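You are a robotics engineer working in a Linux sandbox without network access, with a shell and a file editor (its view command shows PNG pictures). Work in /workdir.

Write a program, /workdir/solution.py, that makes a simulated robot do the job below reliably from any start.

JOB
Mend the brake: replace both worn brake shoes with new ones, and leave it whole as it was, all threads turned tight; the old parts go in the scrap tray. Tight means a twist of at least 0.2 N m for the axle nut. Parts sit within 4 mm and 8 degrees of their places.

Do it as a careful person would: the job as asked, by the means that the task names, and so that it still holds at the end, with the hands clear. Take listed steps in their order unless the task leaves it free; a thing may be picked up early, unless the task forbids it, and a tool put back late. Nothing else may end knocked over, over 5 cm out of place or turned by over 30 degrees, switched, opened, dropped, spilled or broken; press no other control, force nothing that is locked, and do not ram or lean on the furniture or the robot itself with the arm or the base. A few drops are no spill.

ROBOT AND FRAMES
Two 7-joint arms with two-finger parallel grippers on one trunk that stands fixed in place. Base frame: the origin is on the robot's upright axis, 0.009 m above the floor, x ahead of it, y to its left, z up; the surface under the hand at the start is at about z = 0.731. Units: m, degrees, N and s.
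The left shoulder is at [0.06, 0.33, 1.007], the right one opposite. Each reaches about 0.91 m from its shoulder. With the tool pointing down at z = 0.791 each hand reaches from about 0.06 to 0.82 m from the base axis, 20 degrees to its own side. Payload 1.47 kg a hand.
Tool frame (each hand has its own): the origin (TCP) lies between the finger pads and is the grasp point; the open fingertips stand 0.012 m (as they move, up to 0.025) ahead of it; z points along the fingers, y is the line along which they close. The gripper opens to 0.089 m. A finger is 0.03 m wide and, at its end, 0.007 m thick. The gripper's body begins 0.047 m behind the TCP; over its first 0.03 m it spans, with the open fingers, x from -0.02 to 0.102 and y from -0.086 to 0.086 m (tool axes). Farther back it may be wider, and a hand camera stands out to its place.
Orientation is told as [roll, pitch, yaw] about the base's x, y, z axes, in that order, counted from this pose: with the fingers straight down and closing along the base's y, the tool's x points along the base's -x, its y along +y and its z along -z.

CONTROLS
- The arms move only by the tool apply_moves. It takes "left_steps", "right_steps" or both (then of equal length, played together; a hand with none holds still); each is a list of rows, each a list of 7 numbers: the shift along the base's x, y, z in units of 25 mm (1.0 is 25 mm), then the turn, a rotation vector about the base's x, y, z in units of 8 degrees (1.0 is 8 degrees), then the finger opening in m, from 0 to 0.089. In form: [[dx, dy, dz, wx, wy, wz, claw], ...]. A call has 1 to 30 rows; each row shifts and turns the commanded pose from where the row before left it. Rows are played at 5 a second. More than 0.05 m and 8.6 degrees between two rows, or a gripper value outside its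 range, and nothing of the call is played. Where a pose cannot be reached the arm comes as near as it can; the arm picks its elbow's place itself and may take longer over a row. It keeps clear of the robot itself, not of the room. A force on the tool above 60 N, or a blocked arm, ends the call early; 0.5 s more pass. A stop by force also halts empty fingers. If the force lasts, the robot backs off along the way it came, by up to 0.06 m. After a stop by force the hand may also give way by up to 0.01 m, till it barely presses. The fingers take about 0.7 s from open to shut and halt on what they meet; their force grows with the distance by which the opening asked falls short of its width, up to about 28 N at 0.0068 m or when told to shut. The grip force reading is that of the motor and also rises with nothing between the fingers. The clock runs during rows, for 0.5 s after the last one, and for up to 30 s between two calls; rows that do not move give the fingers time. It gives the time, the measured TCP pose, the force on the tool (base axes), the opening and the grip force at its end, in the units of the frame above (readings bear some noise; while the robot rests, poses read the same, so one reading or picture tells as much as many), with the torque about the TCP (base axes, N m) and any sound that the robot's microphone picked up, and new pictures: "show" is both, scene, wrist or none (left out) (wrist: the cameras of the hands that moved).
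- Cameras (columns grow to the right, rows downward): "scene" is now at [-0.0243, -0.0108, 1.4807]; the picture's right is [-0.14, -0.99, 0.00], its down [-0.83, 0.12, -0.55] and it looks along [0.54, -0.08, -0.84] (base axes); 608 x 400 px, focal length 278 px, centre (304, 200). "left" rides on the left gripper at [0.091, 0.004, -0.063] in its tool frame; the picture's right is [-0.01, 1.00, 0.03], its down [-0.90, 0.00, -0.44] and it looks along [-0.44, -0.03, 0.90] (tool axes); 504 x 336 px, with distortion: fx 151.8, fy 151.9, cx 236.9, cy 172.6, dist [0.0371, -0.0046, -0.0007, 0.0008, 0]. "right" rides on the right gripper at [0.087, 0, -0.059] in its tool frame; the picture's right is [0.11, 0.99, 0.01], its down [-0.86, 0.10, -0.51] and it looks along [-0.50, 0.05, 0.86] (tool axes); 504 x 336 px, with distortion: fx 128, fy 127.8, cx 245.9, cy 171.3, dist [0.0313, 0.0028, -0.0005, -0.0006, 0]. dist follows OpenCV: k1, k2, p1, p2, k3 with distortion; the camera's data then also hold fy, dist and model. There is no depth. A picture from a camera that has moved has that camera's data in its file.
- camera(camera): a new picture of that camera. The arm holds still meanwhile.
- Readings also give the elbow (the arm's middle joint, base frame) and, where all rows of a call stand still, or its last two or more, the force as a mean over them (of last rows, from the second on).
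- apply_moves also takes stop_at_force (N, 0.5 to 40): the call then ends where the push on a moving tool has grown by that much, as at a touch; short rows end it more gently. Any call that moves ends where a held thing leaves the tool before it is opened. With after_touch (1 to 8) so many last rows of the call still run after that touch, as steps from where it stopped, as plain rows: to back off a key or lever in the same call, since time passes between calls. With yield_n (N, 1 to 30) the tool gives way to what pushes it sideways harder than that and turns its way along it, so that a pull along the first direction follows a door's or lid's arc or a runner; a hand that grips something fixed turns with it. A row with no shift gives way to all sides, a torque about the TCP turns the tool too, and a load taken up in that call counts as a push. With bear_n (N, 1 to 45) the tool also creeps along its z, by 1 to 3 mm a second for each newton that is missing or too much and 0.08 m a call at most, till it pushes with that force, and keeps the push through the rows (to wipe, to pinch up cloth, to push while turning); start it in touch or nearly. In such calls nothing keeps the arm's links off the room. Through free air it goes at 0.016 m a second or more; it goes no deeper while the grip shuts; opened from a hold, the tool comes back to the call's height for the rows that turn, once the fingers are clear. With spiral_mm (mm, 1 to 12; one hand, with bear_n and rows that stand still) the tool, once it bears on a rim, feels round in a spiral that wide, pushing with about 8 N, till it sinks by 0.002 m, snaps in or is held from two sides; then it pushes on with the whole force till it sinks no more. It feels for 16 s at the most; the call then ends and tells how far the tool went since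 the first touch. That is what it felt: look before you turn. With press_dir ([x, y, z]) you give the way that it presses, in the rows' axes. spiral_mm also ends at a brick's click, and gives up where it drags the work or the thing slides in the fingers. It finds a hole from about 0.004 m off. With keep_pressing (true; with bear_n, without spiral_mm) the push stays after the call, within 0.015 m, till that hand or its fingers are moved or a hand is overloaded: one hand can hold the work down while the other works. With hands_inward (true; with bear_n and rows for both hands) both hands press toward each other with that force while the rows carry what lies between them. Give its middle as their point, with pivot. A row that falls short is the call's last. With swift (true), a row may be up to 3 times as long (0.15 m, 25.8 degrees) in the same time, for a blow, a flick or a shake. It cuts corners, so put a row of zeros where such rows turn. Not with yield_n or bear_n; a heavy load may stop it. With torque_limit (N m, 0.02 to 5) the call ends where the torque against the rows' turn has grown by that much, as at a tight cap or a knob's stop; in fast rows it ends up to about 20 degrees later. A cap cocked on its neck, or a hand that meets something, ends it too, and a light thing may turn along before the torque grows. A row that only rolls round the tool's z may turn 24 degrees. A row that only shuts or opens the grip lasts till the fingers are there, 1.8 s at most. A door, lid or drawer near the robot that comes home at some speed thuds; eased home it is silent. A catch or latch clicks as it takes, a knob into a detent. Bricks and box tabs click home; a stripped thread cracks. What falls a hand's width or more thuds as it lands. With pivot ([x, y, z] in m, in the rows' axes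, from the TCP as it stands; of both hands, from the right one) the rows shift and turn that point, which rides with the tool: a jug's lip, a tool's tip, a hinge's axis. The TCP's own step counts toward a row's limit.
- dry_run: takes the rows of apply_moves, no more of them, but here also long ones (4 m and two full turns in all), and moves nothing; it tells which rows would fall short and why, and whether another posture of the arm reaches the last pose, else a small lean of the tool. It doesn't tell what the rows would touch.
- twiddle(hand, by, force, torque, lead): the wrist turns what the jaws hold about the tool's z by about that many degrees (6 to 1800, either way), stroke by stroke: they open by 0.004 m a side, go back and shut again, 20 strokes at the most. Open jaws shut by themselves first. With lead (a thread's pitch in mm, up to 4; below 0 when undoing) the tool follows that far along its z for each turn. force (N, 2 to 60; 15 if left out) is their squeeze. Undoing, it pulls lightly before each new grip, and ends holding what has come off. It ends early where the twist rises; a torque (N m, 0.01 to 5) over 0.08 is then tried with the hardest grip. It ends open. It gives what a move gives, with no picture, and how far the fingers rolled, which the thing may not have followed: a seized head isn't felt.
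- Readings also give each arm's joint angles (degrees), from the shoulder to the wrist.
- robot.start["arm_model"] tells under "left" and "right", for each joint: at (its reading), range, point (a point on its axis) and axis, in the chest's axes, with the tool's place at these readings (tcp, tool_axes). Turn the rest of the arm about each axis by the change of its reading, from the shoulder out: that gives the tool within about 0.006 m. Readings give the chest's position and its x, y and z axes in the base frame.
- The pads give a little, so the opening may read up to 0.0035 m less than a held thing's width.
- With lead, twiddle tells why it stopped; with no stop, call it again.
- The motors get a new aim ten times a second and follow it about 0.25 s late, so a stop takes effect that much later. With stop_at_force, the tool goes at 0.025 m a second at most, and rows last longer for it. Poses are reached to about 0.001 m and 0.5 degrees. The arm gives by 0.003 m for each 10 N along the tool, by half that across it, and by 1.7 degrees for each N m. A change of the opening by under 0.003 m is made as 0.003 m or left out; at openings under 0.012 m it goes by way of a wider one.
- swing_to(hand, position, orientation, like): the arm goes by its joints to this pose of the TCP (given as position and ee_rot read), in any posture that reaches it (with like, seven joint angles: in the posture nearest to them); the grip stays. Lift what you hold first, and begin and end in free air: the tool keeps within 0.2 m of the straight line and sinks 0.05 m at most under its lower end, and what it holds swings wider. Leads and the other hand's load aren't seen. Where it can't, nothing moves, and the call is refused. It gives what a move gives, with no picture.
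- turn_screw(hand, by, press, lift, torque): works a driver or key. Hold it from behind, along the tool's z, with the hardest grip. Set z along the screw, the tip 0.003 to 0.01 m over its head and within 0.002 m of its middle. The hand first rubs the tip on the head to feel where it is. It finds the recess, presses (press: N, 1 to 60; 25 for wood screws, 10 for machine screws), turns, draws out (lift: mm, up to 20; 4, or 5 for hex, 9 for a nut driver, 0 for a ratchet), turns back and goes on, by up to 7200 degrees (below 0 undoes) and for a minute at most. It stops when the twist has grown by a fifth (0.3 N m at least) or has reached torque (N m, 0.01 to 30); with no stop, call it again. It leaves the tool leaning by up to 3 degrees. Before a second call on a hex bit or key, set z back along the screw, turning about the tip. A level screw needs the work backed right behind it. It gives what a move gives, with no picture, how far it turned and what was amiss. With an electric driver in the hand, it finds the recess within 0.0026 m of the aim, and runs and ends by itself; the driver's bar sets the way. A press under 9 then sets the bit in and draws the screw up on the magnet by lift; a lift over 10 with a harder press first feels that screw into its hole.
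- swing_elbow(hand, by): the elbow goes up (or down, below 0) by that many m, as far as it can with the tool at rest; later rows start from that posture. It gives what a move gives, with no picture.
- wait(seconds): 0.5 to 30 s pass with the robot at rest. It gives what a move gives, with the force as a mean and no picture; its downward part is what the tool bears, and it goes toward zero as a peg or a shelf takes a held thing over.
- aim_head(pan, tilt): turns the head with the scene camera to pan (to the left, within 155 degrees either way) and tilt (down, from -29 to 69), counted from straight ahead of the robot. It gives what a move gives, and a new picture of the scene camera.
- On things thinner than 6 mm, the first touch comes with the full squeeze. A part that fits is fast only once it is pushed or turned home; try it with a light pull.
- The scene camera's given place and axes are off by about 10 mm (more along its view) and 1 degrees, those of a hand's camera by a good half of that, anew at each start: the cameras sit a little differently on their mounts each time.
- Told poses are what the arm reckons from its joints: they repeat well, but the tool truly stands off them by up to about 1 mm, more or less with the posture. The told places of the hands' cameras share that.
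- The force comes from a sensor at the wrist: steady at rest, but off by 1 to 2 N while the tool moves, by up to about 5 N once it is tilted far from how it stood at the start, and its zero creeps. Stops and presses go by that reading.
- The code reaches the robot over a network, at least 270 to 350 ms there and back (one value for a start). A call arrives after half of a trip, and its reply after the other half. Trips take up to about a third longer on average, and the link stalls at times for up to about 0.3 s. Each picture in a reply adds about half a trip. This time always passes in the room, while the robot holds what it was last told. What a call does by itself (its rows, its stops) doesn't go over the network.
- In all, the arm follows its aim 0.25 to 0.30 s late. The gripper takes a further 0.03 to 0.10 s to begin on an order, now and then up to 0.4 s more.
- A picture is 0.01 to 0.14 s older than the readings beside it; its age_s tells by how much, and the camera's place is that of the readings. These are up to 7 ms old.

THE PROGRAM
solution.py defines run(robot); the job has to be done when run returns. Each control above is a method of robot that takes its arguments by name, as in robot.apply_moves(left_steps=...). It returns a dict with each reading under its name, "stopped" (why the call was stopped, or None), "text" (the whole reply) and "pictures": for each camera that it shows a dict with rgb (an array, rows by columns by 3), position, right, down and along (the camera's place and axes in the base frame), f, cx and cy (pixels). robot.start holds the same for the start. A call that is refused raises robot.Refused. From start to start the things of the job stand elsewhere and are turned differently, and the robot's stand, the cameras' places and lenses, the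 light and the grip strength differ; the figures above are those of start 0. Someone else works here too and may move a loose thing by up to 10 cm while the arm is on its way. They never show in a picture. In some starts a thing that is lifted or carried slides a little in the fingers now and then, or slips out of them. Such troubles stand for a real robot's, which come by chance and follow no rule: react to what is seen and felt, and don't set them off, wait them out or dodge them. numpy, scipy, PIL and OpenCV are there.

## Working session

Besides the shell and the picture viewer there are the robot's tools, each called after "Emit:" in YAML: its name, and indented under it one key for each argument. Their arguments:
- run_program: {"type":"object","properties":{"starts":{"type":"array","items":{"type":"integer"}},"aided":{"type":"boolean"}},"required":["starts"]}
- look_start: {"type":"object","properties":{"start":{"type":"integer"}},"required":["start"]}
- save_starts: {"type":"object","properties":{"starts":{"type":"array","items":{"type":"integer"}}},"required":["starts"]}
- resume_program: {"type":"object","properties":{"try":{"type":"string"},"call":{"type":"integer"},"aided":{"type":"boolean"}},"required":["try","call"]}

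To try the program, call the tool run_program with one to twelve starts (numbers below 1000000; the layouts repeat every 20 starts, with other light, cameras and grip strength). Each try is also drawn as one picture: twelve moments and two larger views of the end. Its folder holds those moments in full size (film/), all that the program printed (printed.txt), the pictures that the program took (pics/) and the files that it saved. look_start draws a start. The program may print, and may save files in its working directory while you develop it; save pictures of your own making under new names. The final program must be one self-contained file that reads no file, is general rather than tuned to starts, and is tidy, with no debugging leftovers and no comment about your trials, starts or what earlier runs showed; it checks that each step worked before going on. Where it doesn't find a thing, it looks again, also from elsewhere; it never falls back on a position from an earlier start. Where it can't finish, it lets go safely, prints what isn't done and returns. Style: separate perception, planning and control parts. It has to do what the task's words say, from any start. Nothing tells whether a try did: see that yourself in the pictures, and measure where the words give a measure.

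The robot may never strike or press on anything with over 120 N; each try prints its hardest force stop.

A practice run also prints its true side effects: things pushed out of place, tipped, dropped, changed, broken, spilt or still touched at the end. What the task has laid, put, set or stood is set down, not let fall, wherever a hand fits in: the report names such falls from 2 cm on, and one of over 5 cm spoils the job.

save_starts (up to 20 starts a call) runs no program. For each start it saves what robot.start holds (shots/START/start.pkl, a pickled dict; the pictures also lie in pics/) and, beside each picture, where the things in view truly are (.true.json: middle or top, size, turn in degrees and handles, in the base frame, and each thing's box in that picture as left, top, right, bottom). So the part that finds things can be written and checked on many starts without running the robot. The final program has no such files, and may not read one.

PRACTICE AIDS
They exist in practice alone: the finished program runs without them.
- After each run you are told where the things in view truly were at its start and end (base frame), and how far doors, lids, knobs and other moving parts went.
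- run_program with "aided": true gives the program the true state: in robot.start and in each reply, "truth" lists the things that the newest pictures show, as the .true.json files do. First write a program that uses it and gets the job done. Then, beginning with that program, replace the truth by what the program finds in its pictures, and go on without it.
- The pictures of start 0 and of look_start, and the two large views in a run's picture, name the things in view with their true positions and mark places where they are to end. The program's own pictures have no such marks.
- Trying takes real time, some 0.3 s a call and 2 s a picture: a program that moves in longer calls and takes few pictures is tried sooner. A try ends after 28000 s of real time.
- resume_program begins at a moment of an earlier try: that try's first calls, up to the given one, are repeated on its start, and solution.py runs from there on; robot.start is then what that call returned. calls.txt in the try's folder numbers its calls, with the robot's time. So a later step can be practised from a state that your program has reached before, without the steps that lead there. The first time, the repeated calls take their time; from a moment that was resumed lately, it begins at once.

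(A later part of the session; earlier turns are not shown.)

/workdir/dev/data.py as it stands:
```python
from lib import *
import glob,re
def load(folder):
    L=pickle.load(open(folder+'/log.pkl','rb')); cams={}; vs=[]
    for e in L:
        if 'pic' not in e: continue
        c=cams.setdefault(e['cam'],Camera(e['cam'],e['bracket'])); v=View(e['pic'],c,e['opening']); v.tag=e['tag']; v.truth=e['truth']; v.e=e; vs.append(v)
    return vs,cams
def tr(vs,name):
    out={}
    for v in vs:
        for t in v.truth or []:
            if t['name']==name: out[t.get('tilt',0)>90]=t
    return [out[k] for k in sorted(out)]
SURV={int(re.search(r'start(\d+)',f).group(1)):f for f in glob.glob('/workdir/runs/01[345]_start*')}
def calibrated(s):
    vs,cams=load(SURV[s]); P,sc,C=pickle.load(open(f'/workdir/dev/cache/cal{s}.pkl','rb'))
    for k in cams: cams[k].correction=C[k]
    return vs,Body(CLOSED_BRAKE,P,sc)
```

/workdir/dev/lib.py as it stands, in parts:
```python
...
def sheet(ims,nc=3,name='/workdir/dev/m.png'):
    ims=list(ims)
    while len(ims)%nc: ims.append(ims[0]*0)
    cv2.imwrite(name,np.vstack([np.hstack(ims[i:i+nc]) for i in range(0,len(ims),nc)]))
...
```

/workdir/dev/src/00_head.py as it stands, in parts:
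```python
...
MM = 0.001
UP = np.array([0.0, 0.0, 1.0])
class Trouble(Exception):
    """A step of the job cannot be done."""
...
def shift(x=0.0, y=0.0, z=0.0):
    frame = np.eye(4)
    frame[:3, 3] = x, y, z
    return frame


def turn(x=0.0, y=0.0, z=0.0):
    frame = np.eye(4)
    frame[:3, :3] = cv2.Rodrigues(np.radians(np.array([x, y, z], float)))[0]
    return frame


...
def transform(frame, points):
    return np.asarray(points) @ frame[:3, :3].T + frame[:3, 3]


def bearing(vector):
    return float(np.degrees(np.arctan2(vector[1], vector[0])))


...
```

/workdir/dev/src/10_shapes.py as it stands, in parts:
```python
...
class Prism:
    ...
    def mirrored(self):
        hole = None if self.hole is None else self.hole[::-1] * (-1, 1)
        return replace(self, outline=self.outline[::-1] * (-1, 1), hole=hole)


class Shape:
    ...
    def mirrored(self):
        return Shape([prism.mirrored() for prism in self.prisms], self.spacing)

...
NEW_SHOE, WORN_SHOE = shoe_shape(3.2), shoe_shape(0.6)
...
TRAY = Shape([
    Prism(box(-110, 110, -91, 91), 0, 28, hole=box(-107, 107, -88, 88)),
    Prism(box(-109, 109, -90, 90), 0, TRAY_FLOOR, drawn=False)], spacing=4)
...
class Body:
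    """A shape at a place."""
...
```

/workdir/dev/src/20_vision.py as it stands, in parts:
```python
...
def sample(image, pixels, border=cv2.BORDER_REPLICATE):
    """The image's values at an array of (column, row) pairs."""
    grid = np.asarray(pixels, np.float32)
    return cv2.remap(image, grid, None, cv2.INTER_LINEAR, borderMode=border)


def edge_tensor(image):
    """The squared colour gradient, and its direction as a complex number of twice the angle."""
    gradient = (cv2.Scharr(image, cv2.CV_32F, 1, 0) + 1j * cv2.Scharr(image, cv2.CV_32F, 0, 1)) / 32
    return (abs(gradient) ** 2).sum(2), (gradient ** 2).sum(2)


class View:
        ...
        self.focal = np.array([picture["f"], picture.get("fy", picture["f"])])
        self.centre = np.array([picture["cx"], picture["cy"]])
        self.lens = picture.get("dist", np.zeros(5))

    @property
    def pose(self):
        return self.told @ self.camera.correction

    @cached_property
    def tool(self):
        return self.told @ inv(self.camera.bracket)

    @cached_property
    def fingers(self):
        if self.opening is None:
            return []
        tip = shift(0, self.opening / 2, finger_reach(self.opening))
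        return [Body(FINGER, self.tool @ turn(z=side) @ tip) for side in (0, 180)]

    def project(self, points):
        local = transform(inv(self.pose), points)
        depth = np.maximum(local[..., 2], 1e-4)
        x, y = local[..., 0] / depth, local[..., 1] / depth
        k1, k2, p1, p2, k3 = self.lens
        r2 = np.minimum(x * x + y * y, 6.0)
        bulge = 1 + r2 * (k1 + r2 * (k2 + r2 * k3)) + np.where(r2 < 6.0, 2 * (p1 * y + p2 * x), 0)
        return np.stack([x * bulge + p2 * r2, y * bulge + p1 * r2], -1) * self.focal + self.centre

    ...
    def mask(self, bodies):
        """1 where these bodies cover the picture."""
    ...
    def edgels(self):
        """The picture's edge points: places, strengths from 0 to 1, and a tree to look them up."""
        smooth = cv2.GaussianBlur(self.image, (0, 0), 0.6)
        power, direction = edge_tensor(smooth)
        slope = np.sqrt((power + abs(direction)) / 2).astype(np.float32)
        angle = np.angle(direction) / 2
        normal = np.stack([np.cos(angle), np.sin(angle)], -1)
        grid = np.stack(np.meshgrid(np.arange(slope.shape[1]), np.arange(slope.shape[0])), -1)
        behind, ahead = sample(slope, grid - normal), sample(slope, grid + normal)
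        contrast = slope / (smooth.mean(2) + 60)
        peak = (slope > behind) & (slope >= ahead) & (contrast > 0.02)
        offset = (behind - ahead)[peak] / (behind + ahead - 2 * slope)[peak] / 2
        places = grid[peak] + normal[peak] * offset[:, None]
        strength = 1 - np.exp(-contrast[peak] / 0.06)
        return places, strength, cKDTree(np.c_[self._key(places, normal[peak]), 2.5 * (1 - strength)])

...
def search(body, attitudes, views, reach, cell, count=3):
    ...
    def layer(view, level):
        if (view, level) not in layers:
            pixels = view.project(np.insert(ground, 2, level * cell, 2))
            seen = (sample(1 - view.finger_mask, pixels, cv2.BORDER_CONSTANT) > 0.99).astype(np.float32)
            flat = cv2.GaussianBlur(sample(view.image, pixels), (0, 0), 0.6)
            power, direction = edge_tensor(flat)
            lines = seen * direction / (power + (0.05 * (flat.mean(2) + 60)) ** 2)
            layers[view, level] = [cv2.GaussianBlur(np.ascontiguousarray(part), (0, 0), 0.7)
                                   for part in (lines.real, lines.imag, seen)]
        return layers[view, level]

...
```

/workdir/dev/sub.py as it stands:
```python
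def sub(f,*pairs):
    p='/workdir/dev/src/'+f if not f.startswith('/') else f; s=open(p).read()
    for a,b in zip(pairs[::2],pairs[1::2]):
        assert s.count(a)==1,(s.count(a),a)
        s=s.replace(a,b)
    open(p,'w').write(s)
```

View /workdir/dev/m.png

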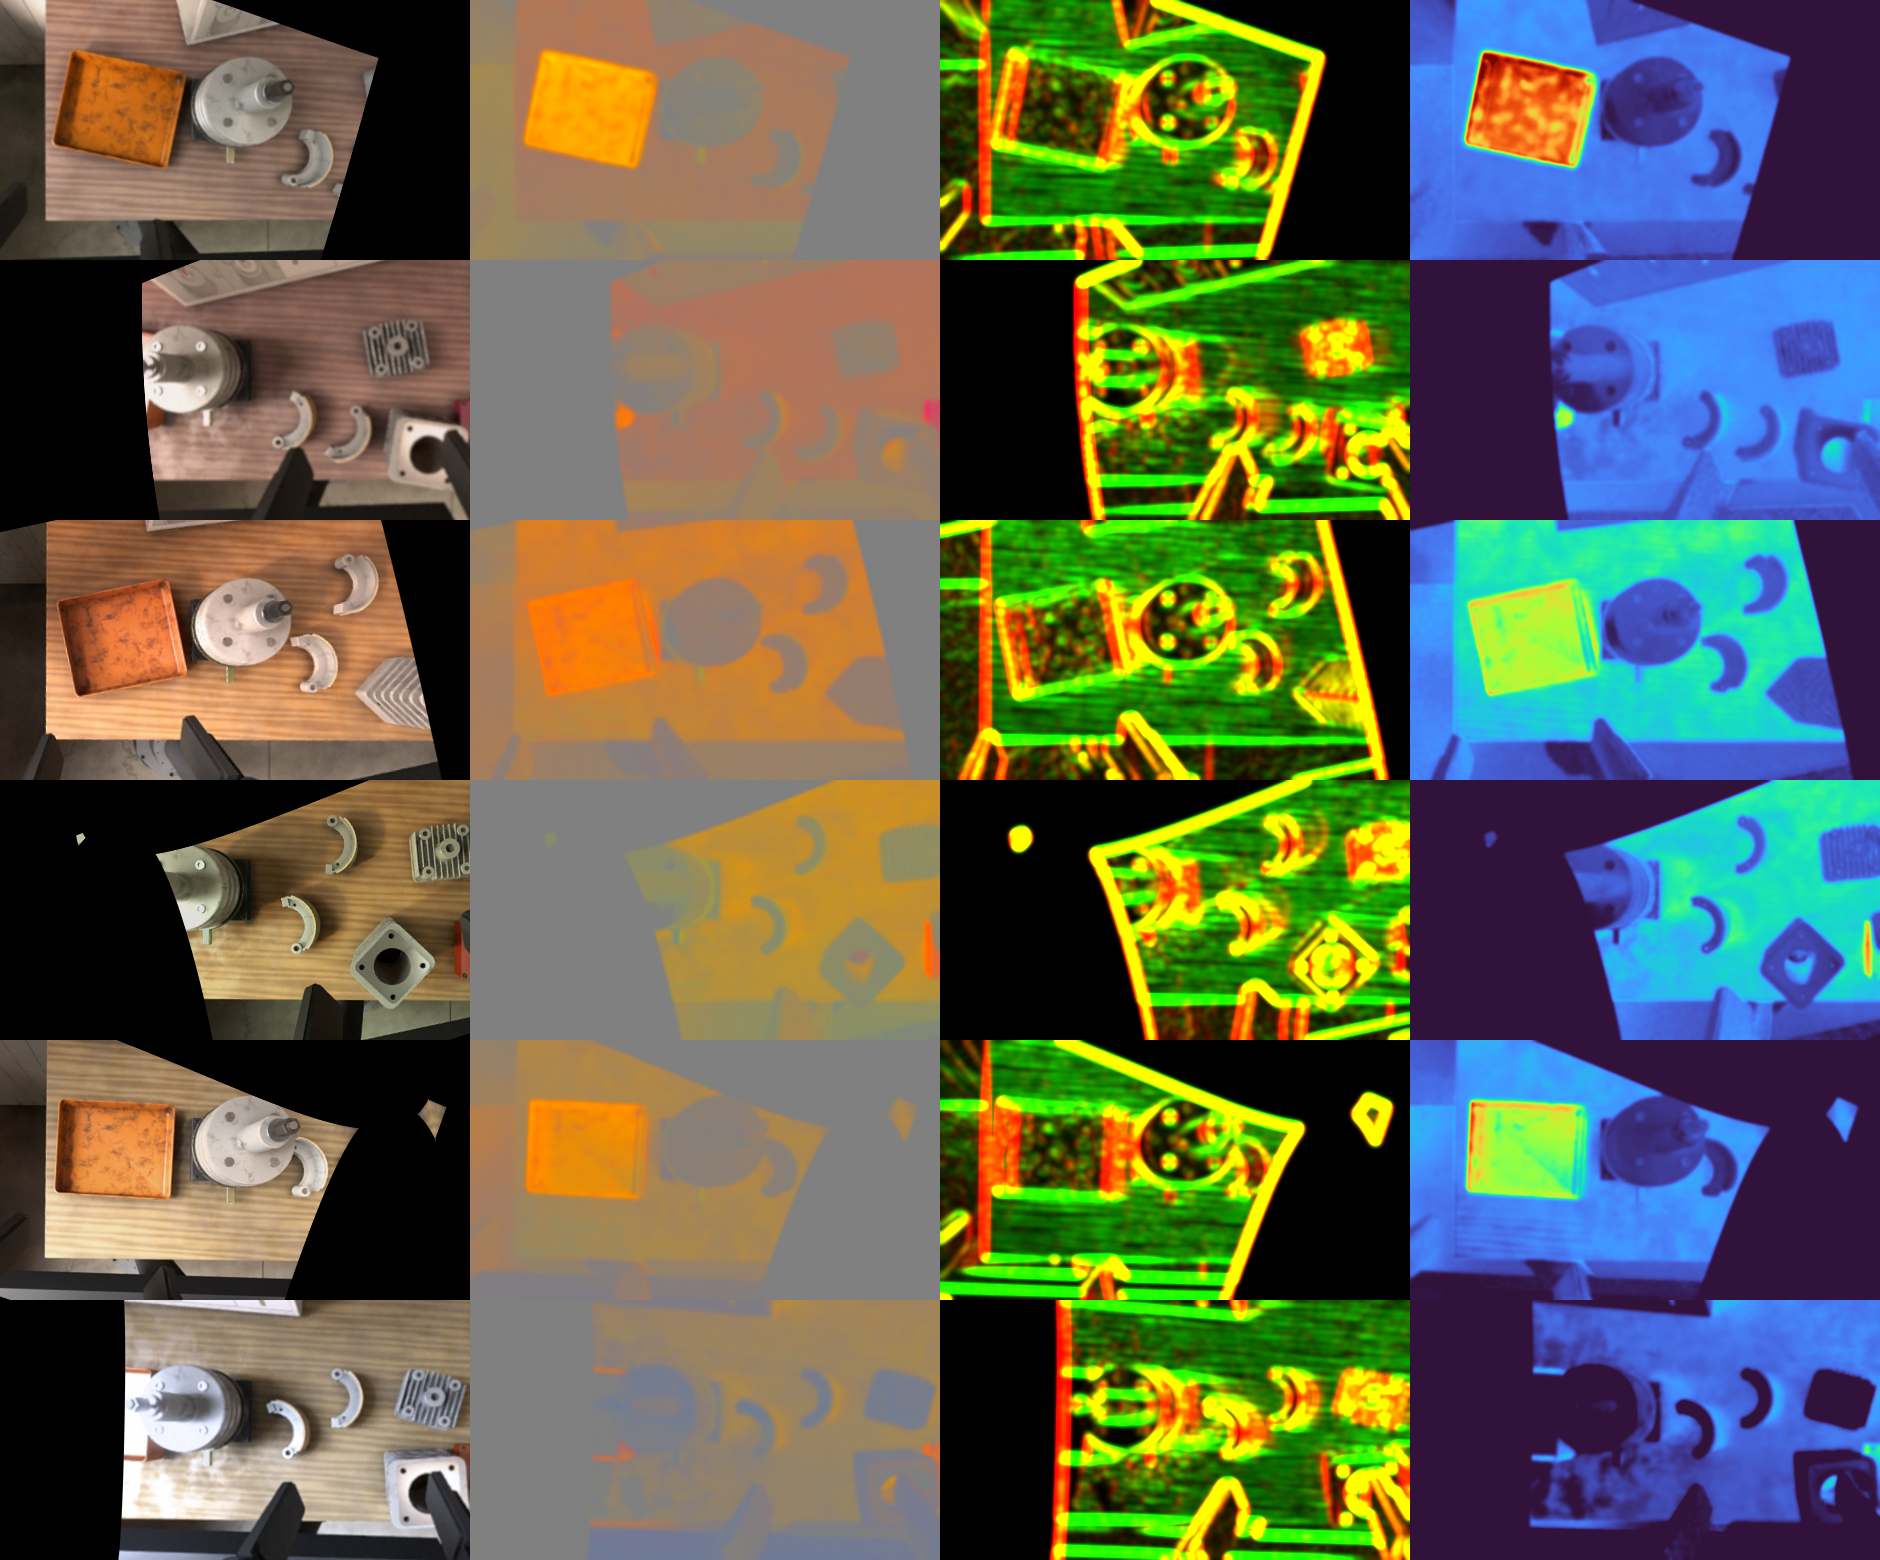

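```bash
cd /workdir/dev && python - <<'E'
from sub import sub
sub('20_vision.py',"""        depth = np.maximum(local[..., 2], 1e-4)
""","""        depth = np.maximum(local[..., 2], 1e-6)
""","""    @cached_property
    def edgels(self):""","""    @cached_property
    def tints(self):
        \"\"\"The picture's colours with their brightness taken out.\"\"\"
        levels = np.log(blurred(self.image, 1) + 8)
        return levels - levels.mean(2, keepdims=True)

    def sees(self, pixels):
        \"\"\"Which of an array of pixels lie in the picture and clear of the hand.\"\"\"
        return sample(1 - self.finger_mask, pixels, cv2.BORDER_CONSTANT) > 0.99

    @cached_property
    def edgels(self):""",
"def edge_tensor(image):","""def blurred(image, sigma):
    return cv2.GaussianBlur(np.ascontiguousarray(image, np.float32), (0, 0), sigma)


def without_specks(mask, size):
    return cv2.morphologyEx(mask.astype(np.uint8), cv2.MORPH_OPEN, np.ones((size, size))) > 0


def edge_tensor(image):""",
"smooth = cv2.GaussianBlur(self.image, (0, 0), 0.6)","smooth = blurred(self.image, 0.6)",
"""            seen = (sample(1 - view.finger_mask, pixels, cv2.BORDER_CONSTANT) > 0.99).astype(np.float32)
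            flat = cv2.GaussianBlur(sample(view.image, pixels), (0, 0), 0.6)
""","""            seen, flat = view.sees(pixels), blurred(sample(view.image, pixels), 0.6)
""",
"""[cv2.GaussianBlur(np.ascontiguousarray(part), (0, 0), 0.7)
                                   for part in (lines.real, lines.imag, seen)]""","[blurred(part, 0.7) for part in (lines.real, lines.imag, seen)]",
"""        r2 = np.minimum(x * x + y * y, 6.0)
        bulge = 1 + r2 * (k1 + r2 * (k2 + r2 * k3)) + np.where(r2 < 6.0, 2 * (p1 * y + p2 * x), 0)
""","""        r2 = np.minimum(x * x + y * y, 6.0)
        bulge = 1 + r2 * (k1 + r2 * (k2 + r2 * k3)) + np.where(r2 < 6.0, 2 * (p1 * y + p2 * x), 0)
""")
E
cat > src/30_scene.py <<'E'
# ======================================================================================
# Perception: the bench and the things on it
# ======================================================================================

class Bench:
    """A map in the brake's frame: where the bench is, and how high unknown things may stand on it."""

    CELL = 0.0025
    CORNER, SIZE = np.array([-0.5, -0.35]), (440, 270)
    LEVELS = np.arange(0, 0.2, 0.005)

    def __init__(self, frame):
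        self.frame = frame
        cells = np.stack(np.meshgrid(*map(np.arange, self.SIZE)), -1)
        self.ground = transform(frame, np.insert(self.CORNER + cells * self.CELL, 2, 0, 2))
        self.top = np.zeros(cells.shape[:2], bool)
        self.heights = np.zeros(cells.shape[:2], np.float32)

    def cells(self, points):
        """The columns and rows under these points, and the points' heights."""
        local = transform(inv(self.frame), points)
        return (local[..., :2] - self.CORNER) / self.CELL, local[..., 2]

    def _read(self, view, metal, known):
        """Masks of the cells where a view shows wood grain, the wood's colour, a known thing, anything."""
        pixels = view.project(self.ground)
        seen, tints = view.sees(pixels), sample(view.tints, pixels)
        explained = seen & (sample(cv2.dilate(view.mask(known), np.ones((5, 5))), pixels) > 0)
        light = np.log(blurred(sample(view.image, pixels).mean(2), 0.8) + 8)
        across, along = (np.sqrt(blurred(slope ** 2, 1.6)) for slope in np.gradient(light))
        grain = seen & ~explained & (across > 2 * along) & (across < 0.06)
        grey = view.tints[view.mask(metal) > view.finger_mask]
        if not grain.any() or not len(grey):
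            return [np.zeros_like(seen)] * 4
        wood = np.median(tints[grain], 0)
        contrast = wood - np.median(grey, 0)
        depth = (tints - wood) @ contrast / (contrast @ contrast)
        stray = norm(tints - wood - depth[..., None] * contrast, axis=2)
        wooden = seen & ~explained & (depth > -0.35) & (depth < 0.9) & (stray < 0.025 + 0.1 * norm(contrast))
        grain = without_specks(grain & wooden, 6)
        _, patches = cv2.connectedComponents(without_specks(wooden, 3).astype(np.uint8))
        return grain, np.isin(patches, patches[grain]), explained, seen

    def survey(self, views, metal, known):
        grain, wooden, explained, seen = np.swapaxes([self._read(view, metal, known) for view in views], 0, 1)
        rows, columns = np.nonzero(grain.sum(0) > 1)
        if len(rows) < 2000:
            raise Trouble("the bench top is not to be seen")
        self.top[:] = False
        self.top[int(np.percentile(rows, 0.5)) - 3:, int(np.percentile(columns, 0.5)) - 3:columns.max()] = True
        foreign = (seen & ~explained).any(0) | ~seen.any(0)
        taken = without_specks(self.top & foreign & ~wooden.any(0), 4)
        self.heights[:] = 0
        for level in self.LEVELS:
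            filled = taken.copy()
            for view, clear in zip(views, wooden | explained):
                under, height = self.cells(view.pose[:3, 3])
                shrink = max(0.01, 1 - level / height)
                toward_eye = np.c_[shrink * np.eye(2), (1 - shrink) * under]
                filled &= cv2.warpAffine(clear.astype(np.uint8), toward_eye, self.SIZE) == 0
            self.heights[filled] = level + self.LEVELS[1]

    def find_tray(self, view):
        """The tray as a view from above shows it: the most vividly orange patch, if that has its shape."""
        pixels = view.project(self.ground + UP * TRAY.prisms[0].top * MM)
        seen = view.sees(pixels)
        orange = sample(view.tints[..., 0] - view.tints[..., 2], pixels) * seen
        inside = cv2.blur(orange, (50, 50))
        core = np.unravel_index(inside.argmax(), inside.shape)
        patch = orange > (inside.max() + np.percentile(orange[seen], 60)) / 2
        _, patches = cv2.connectedComponents(without_specks(patch, 3).astype(np.uint8))
        patch = np.argwhere(patches == patches[core])[:, ::-1].astype(np.float32)
        middle, sides, angle = cv2.minAreaRect(patch)
        scale = np.r_[np.sort(sides)[::-1] * self.CELL / MM / np.ptp(TRAY.prisms[0].outline, axis=0), 1]
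        if abs(scale - 1).max() > 0.18 or len(patch) < 0.8 * np.prod(sides):
            return None
        place = shift(*self.CORNER + np.array(middle) * self.CELL) @ turn(z=angle + 90 * (sides[0] < sides[1]))
        return Body(TRAY, self.frame @ place, scale)


E
cat >> data.py <<'E'
def things(s,b):
    P,S,shoes=pickle.load(open(f'/workdir/dev/cache/things{s}.pkl','rb'))
    return [Body(sh,p,b.scale) for sh,p in zip((NEW_SHOE,NEW_SHOE.mirrored()),shoes)]
def draw_bench(B,view,label=''):
    im=sample(view.image,view.project(B.ground))[:,:,::-1].astype('u1').copy()
    col=cv2.applyColorMap(np.clip(B.heights*1270,0,255).astype('u1'),cv2.COLORMAP_TURBO); im[B.heights>0]=col[B.heights>0]; im[~B.top]//=3
    im=im[::-1].copy(); cv2.putText(im,label,(3,20),0,0.7,(0,255,255),2); return im
E
cat > v6.py <<'E'
from data import *
ims=[]
for s in range(20):
    vs,b=calibrated(s); t=time.time(); B=Bench(b.pose); T=tr(vs,'scrap tray')[0]
    for v in vs[2:0:-1]:
        tray=B.find_tray(v)
        print(s,tray and ((tray.middle[:2]-T['centre'][:2])*1000,'%.1f'%((bearing(tray.pose[:3,0])-T['yaw']+45)%90-45),tray.scale[:2]*(220,182)-np.array(T['size'][:2])*1000),end=' ')
    B.survey(vs[1:],[b],[b,tray,*things(s,b)]); print('%.1f'%(time.time()-t))
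    ims.append(draw_bench(B,vs[2],str(s)))
sheet(ims,4)
E
python v6.py
```

```text
0 (array([-0.82, -5.14]), '-0.2', array([ 6.45, -2.8 ])) 0 (array([ 0.14, -1.67]), '0.1', array([ 0.69, -3.07])) 0.7
1 (array([ 1.35, -6.16]), '-0.4', array([14.2 , -0.07])) 1 (array([ 1.08, -2.63]), '0.7', array([5.39, 1.2 ])) 0.6
2 None 2 (array([ 0.76, -2.07]), '0.3', array([ 0.29, -0.53])) 0.6
3 None 3 (array([ 0.11, -4.58]), '-0.2', array([ 6.08, -1.79])) 0.8
4 (array([-2.75, -4.66]), '0.4', array([7.  , 7.62])) 4 (array([ 1.1 , -3.19]), '0.3', array([3.61, 1.25])) 0.9
5 (array([-2.41, -4.76]), '-0.1', array([ 5.91, -1.08])) 5 (array([ 0.53, -1.11]), '-0.4', array([-0.12, -2.46])) 0.8
6 None 6 (array([ 0.53, -3.52]), '0.2', array([ 3.97, -0.8 ])) 0.6
7 None 7 (array([ 0.34, -7.43]), '0.7', array([10.86,  1.13])) 0.6
8 (array([-1.76, -6.34]), '-0.4', array([4.69, 5.24])) 8 (array([ 1.03, -2.11]), '-0.3', array([ 1.18, -2.03])) 0.4
9 None 9 (array([ 1.49, -2.73]), '-0.0', array([ 5.5, -4. ])) 0.6
10 (array([-2.27, -5.7 ]), '-0.3', array([4.97, 5.61])) 10 (array([ 1.36, -2.45]), '0.0', array([ 2.87, -2.05])) 0.6
11 (array([-4.91, -3.12]), '1.2', array([5. , 1.5])) 11 (array([-0.1, -1.2]), '0.1', array([ 1.78, -2.53])) 0.6
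12 (array([-0.79, -3.43]), '-0.3', array([7.19, 7.92])) 12 (array([ 2.35, -0.59]), '-0.5', array([7.59, 0.67])) 0.6
13 (array([-2.99, -6.49]), '0.6', array([2.28, 4.76])) 13 (array([0.12, 1.04]), '-0.2', array([-6.25, -2.44])) 0.6
14 None 14 (array([ 0.24, -3.43]), '0.6', array([ 2.7 , -1.74])) 0.6
15 None 15 (array([ 0.65, -3.62]), '0.2', array([4.54, 0.21])) 0.7
16 (array([-1.75, -0.82]), '0.1', array([12.3 ,  8.63])) 16 (array([ 0.77, -0.01]), '-0.7', array([0.94, 1.3 ])) 0.6
17 None 17 (array([ 0.12, -1.74]), '-0.1', array([-0.76, -0.86])) 0.6
18 (array([-0.23, -2.11]), '-0.6', array([13.98,  1.16])) 18 (array([ 0.91, -2.02]), '-0.2', array([ 1.75, -2.1 ])) 0.6
19 None 19 (array([ 0.7, -2. ]), '-0.4', array([0.02, 0.96])) 0.6
```

View /workdir/dev/m.png

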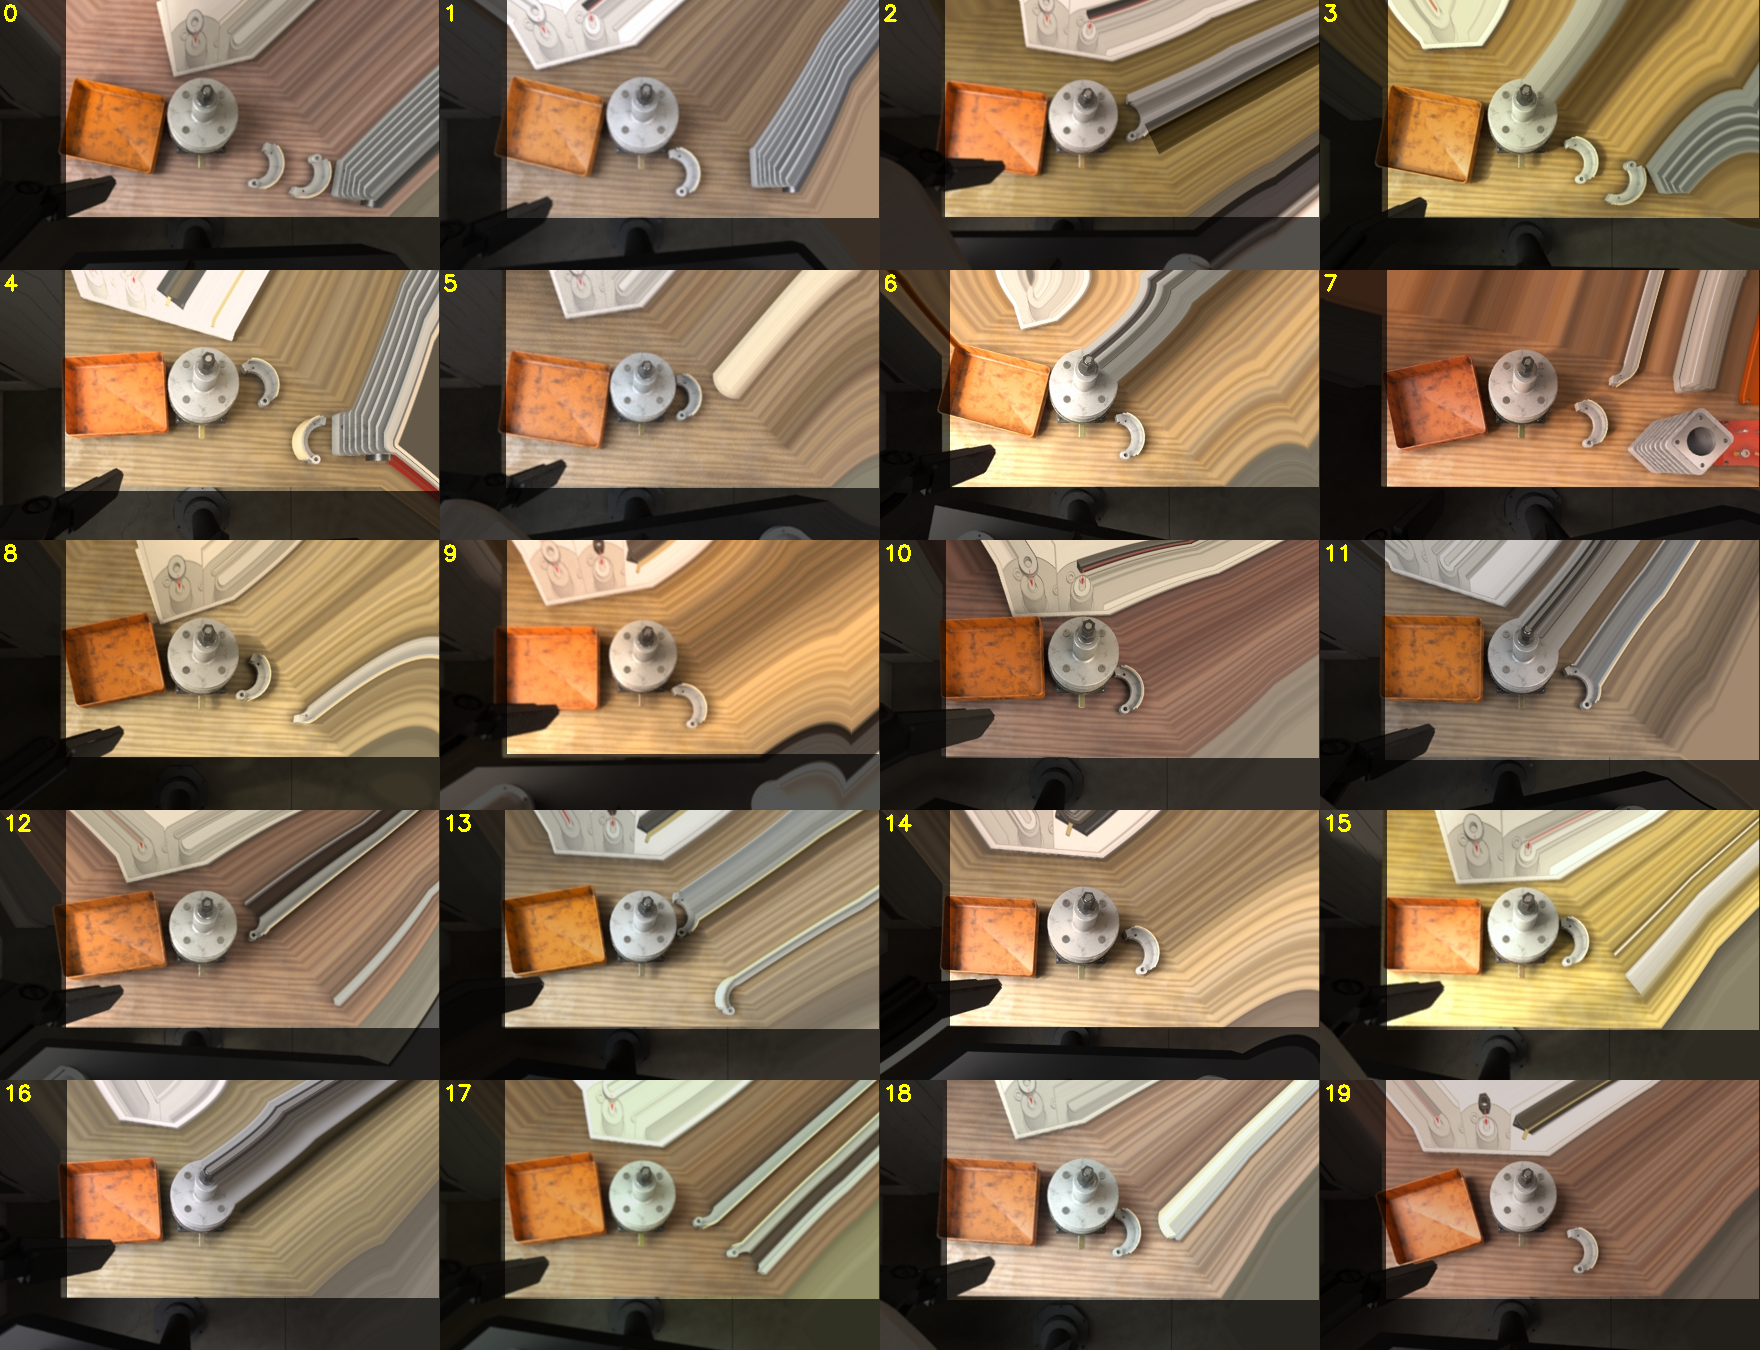

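```bash
cd /workdir/dev && python - <<'E'
from sub import sub
sub('30_scene.py',"grain & wooden, 6)","grain & wooden, 5)","~wooden.any(0), 4)","~wooden.any(0), 3)",
"patch = orange > (inside.max() + np.percentile(orange[seen], 60)) / 2","patch = orange > 0.4 * inside.max() + 0.6 * np.percentile(orange[seen], 60)")
sub('/workdir/dev/v6.py',"draw_bench(B,vs[2]","draw_bench(B,vs[0]")
E
python v6.py | cut -c1-150 | grep None
```

```text
2 None 2 (array([ 0.89, -1.61]), '-0.2', array([2.83, 0.51])) 0.6
3 None 3 (array([ 1.4 , -3.59]), '-1.2', array([9.34, 0.14])) 0.6
6 None 6 (array([ 0.7 , -3.17]), '0.4', array([6.33, 1.12])) 0.6
7 None 7 (array([ 0.28, -8.64]), '0.8', array([14.1 ,  3.24])) 0.6
9 None 9 (array([ 0.24, -2.71]), '-0.0', array([10.5, -1.5])) 0.6
15 None 15 (array([ 1.58, -4.24]), '0.1', array([7.1 , 1.86])) 0.6
19 None 19 (array([ 0.62, -2.73]), '-0.0', array([1.31, 2.66])) 0.6
```

View /workdir/dev/m.png

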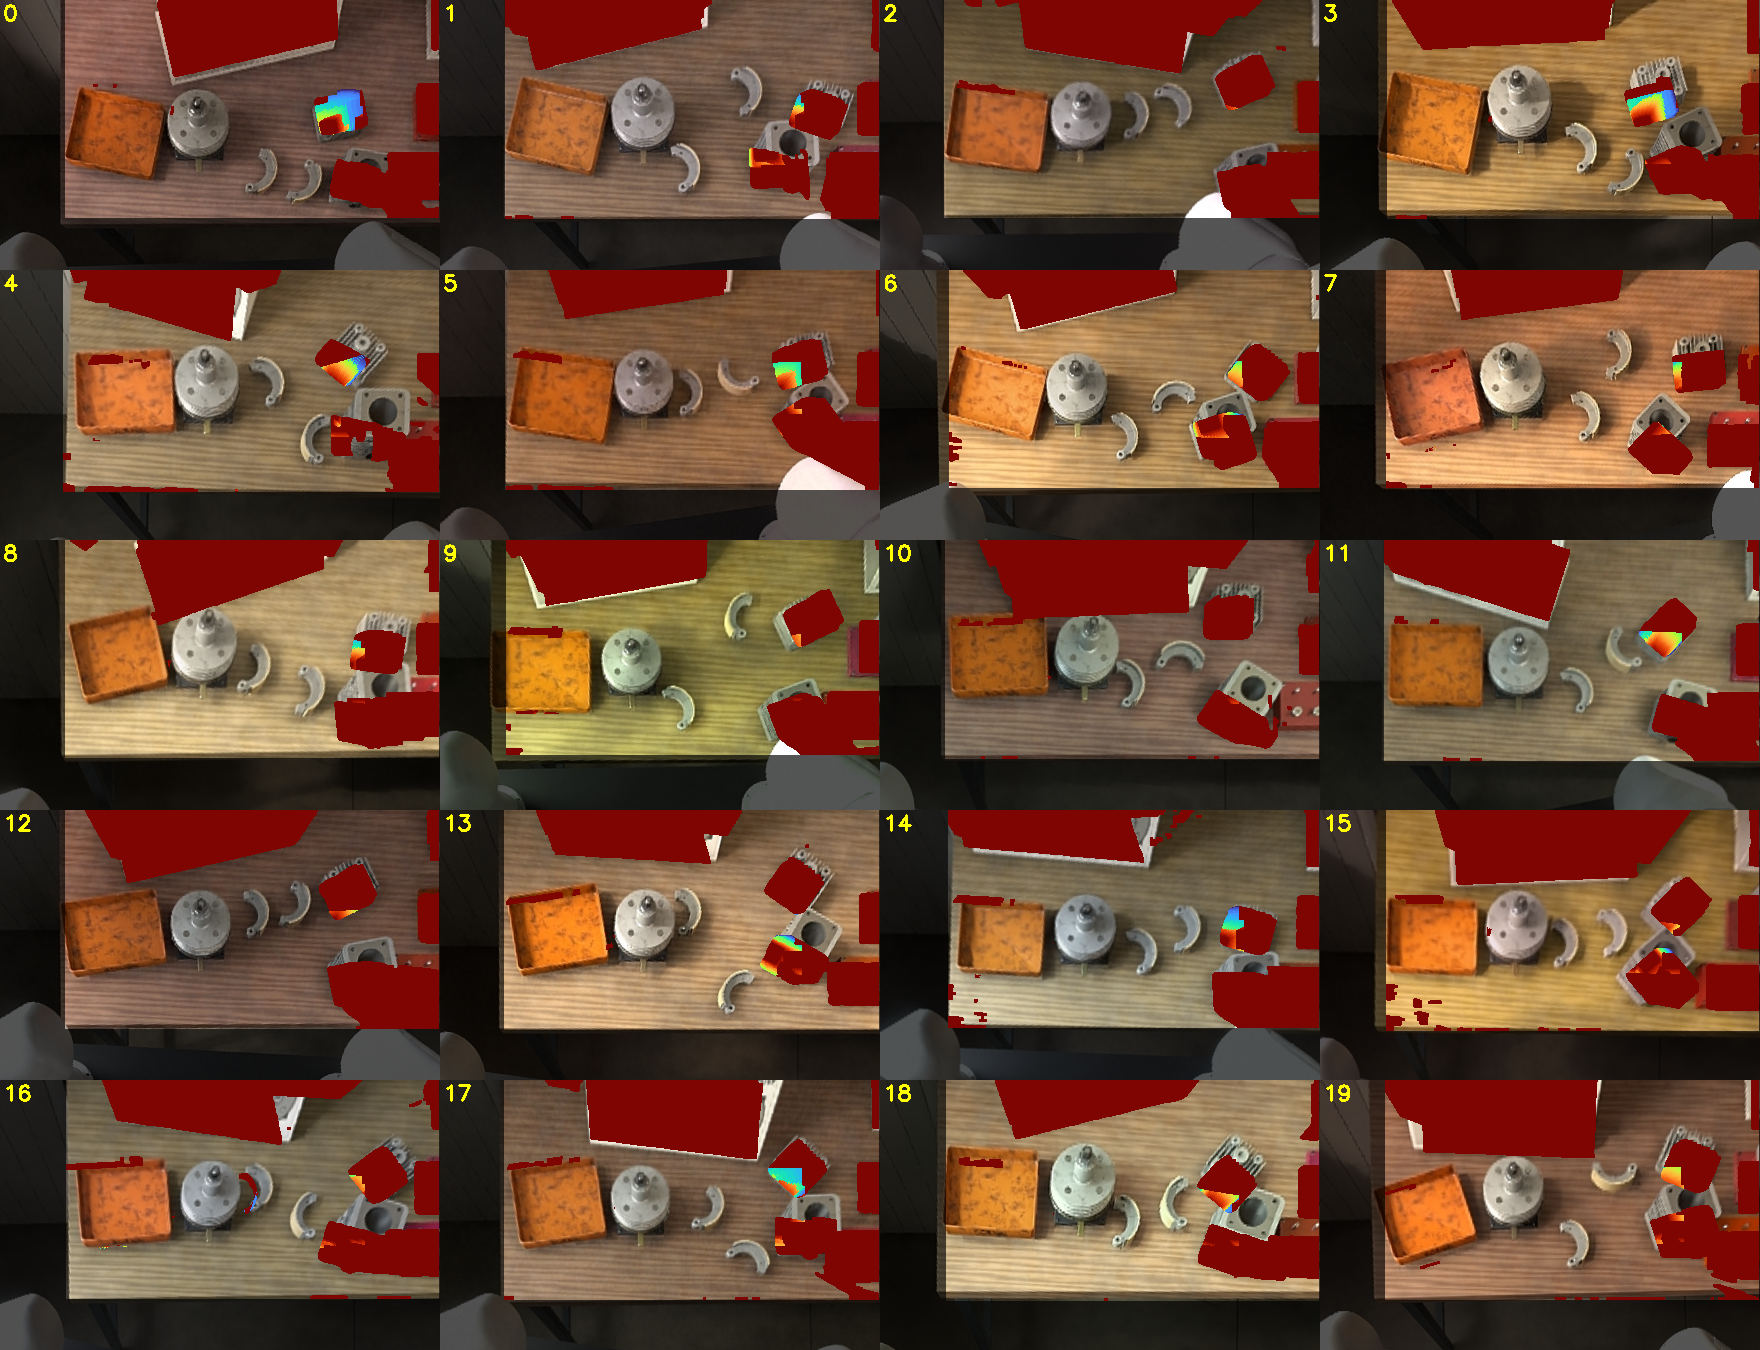

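```bash
cd /workdir/dev && python - <<'E'
from sub import sub
sub('30_scene.py',"""        taken = without_specks(self.top & foreign & ~wooden.any(0), 3)
""","""        filled = without_specks(self.top & foreign & ~wooden.any(0), 9)
""","""            filled = taken.copy()
            for view, clear in zip(views, wooden | explained):""","""            for view, clear in zip(views, wooden):""")
E
python v6.py >/dev/null; python - <<'E'
from data import *
for s in (0,3,6,11,18):
    vs,b=calibrated(s)
    for n in ('cylinder barrel','cylinder head','brake leaflet'):
        for t in tr(vs,n): print(s,n,transform(inv(b.pose),t['centre'])*1000,t['size'],t['yaw'],(np.array(t['foot_top_z'])-b.pose[2,3])*1000)
E
```

```text
0 cylinder barrel [ 386.34 -135.23   39.46] [0.109, 0.11, 0.078] -101.0 [ 0.72 77.72]
0 cylinder head [347.81  40.61  22.05] [0.108, 0.096, 0.044] -82.0 [ 0.72 44.72]
0 brake leaflet [115.76 268.77 131.82] [0.418, 0.192, 0.264] -79.0 [  0.72 264.72]
3 cylinder barrel [ 375.6  -103.76   42.9 ] [0.107, 0.108, 0.081] -64.0 [ 0.01 81.01]
3 cylinder head [322.47  63.81  23.63] [0.108, 0.096, 0.044] -74.0 [ 0.01 44.01]
3 brake leaflet [-20.52 311.47 142.89] [0.454, 0.208, 0.287] -87.0 [  0.01 287.01]
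6 cylinder barrel [344.13 -93.82  39.78] [0.107, 0.108, 0.076] -62.0 [-0.11 76.89]
6 cylinder head [435.48  61.62  22.99] [0.108, 0.096, 0.044] -117.0 [-0.11 43.89]
6 brake leaflet [ 25.34 306.27 126.91] [0.4, 0.183, 0.253] -65.0 [ -0.11 252.89]
11 cylinder barrel [ 393.53 -124.94   37.98] [0.112, 0.113, 0.078] -117.0 [-0.1 77.9]
11 cylinder head [366.71 100.34  20.88] [0.108, 0.096, 0.044] -55.0 [-0.1 43.9]
11 brake leaflet [-95.45 269.18 128.93] [0.408, 0.187, 0.258] -119.0 [ -0.1 257.9]
18 cylinder barrel [ 360.26 -108.65   41.8 ] [0.118, 0.119, 0.082] -100.0 [-0.04 81.96]
18 cylinder head [361.95  59.32  22.47] [0.108, 0.096, 0.044] -121.0 [-0.04 43.96]
18 brake leaflet [ 20.8  313.06 132.37] [0.418, 0.192, 0.264] -67.0 [ -0.04 264.96]
```

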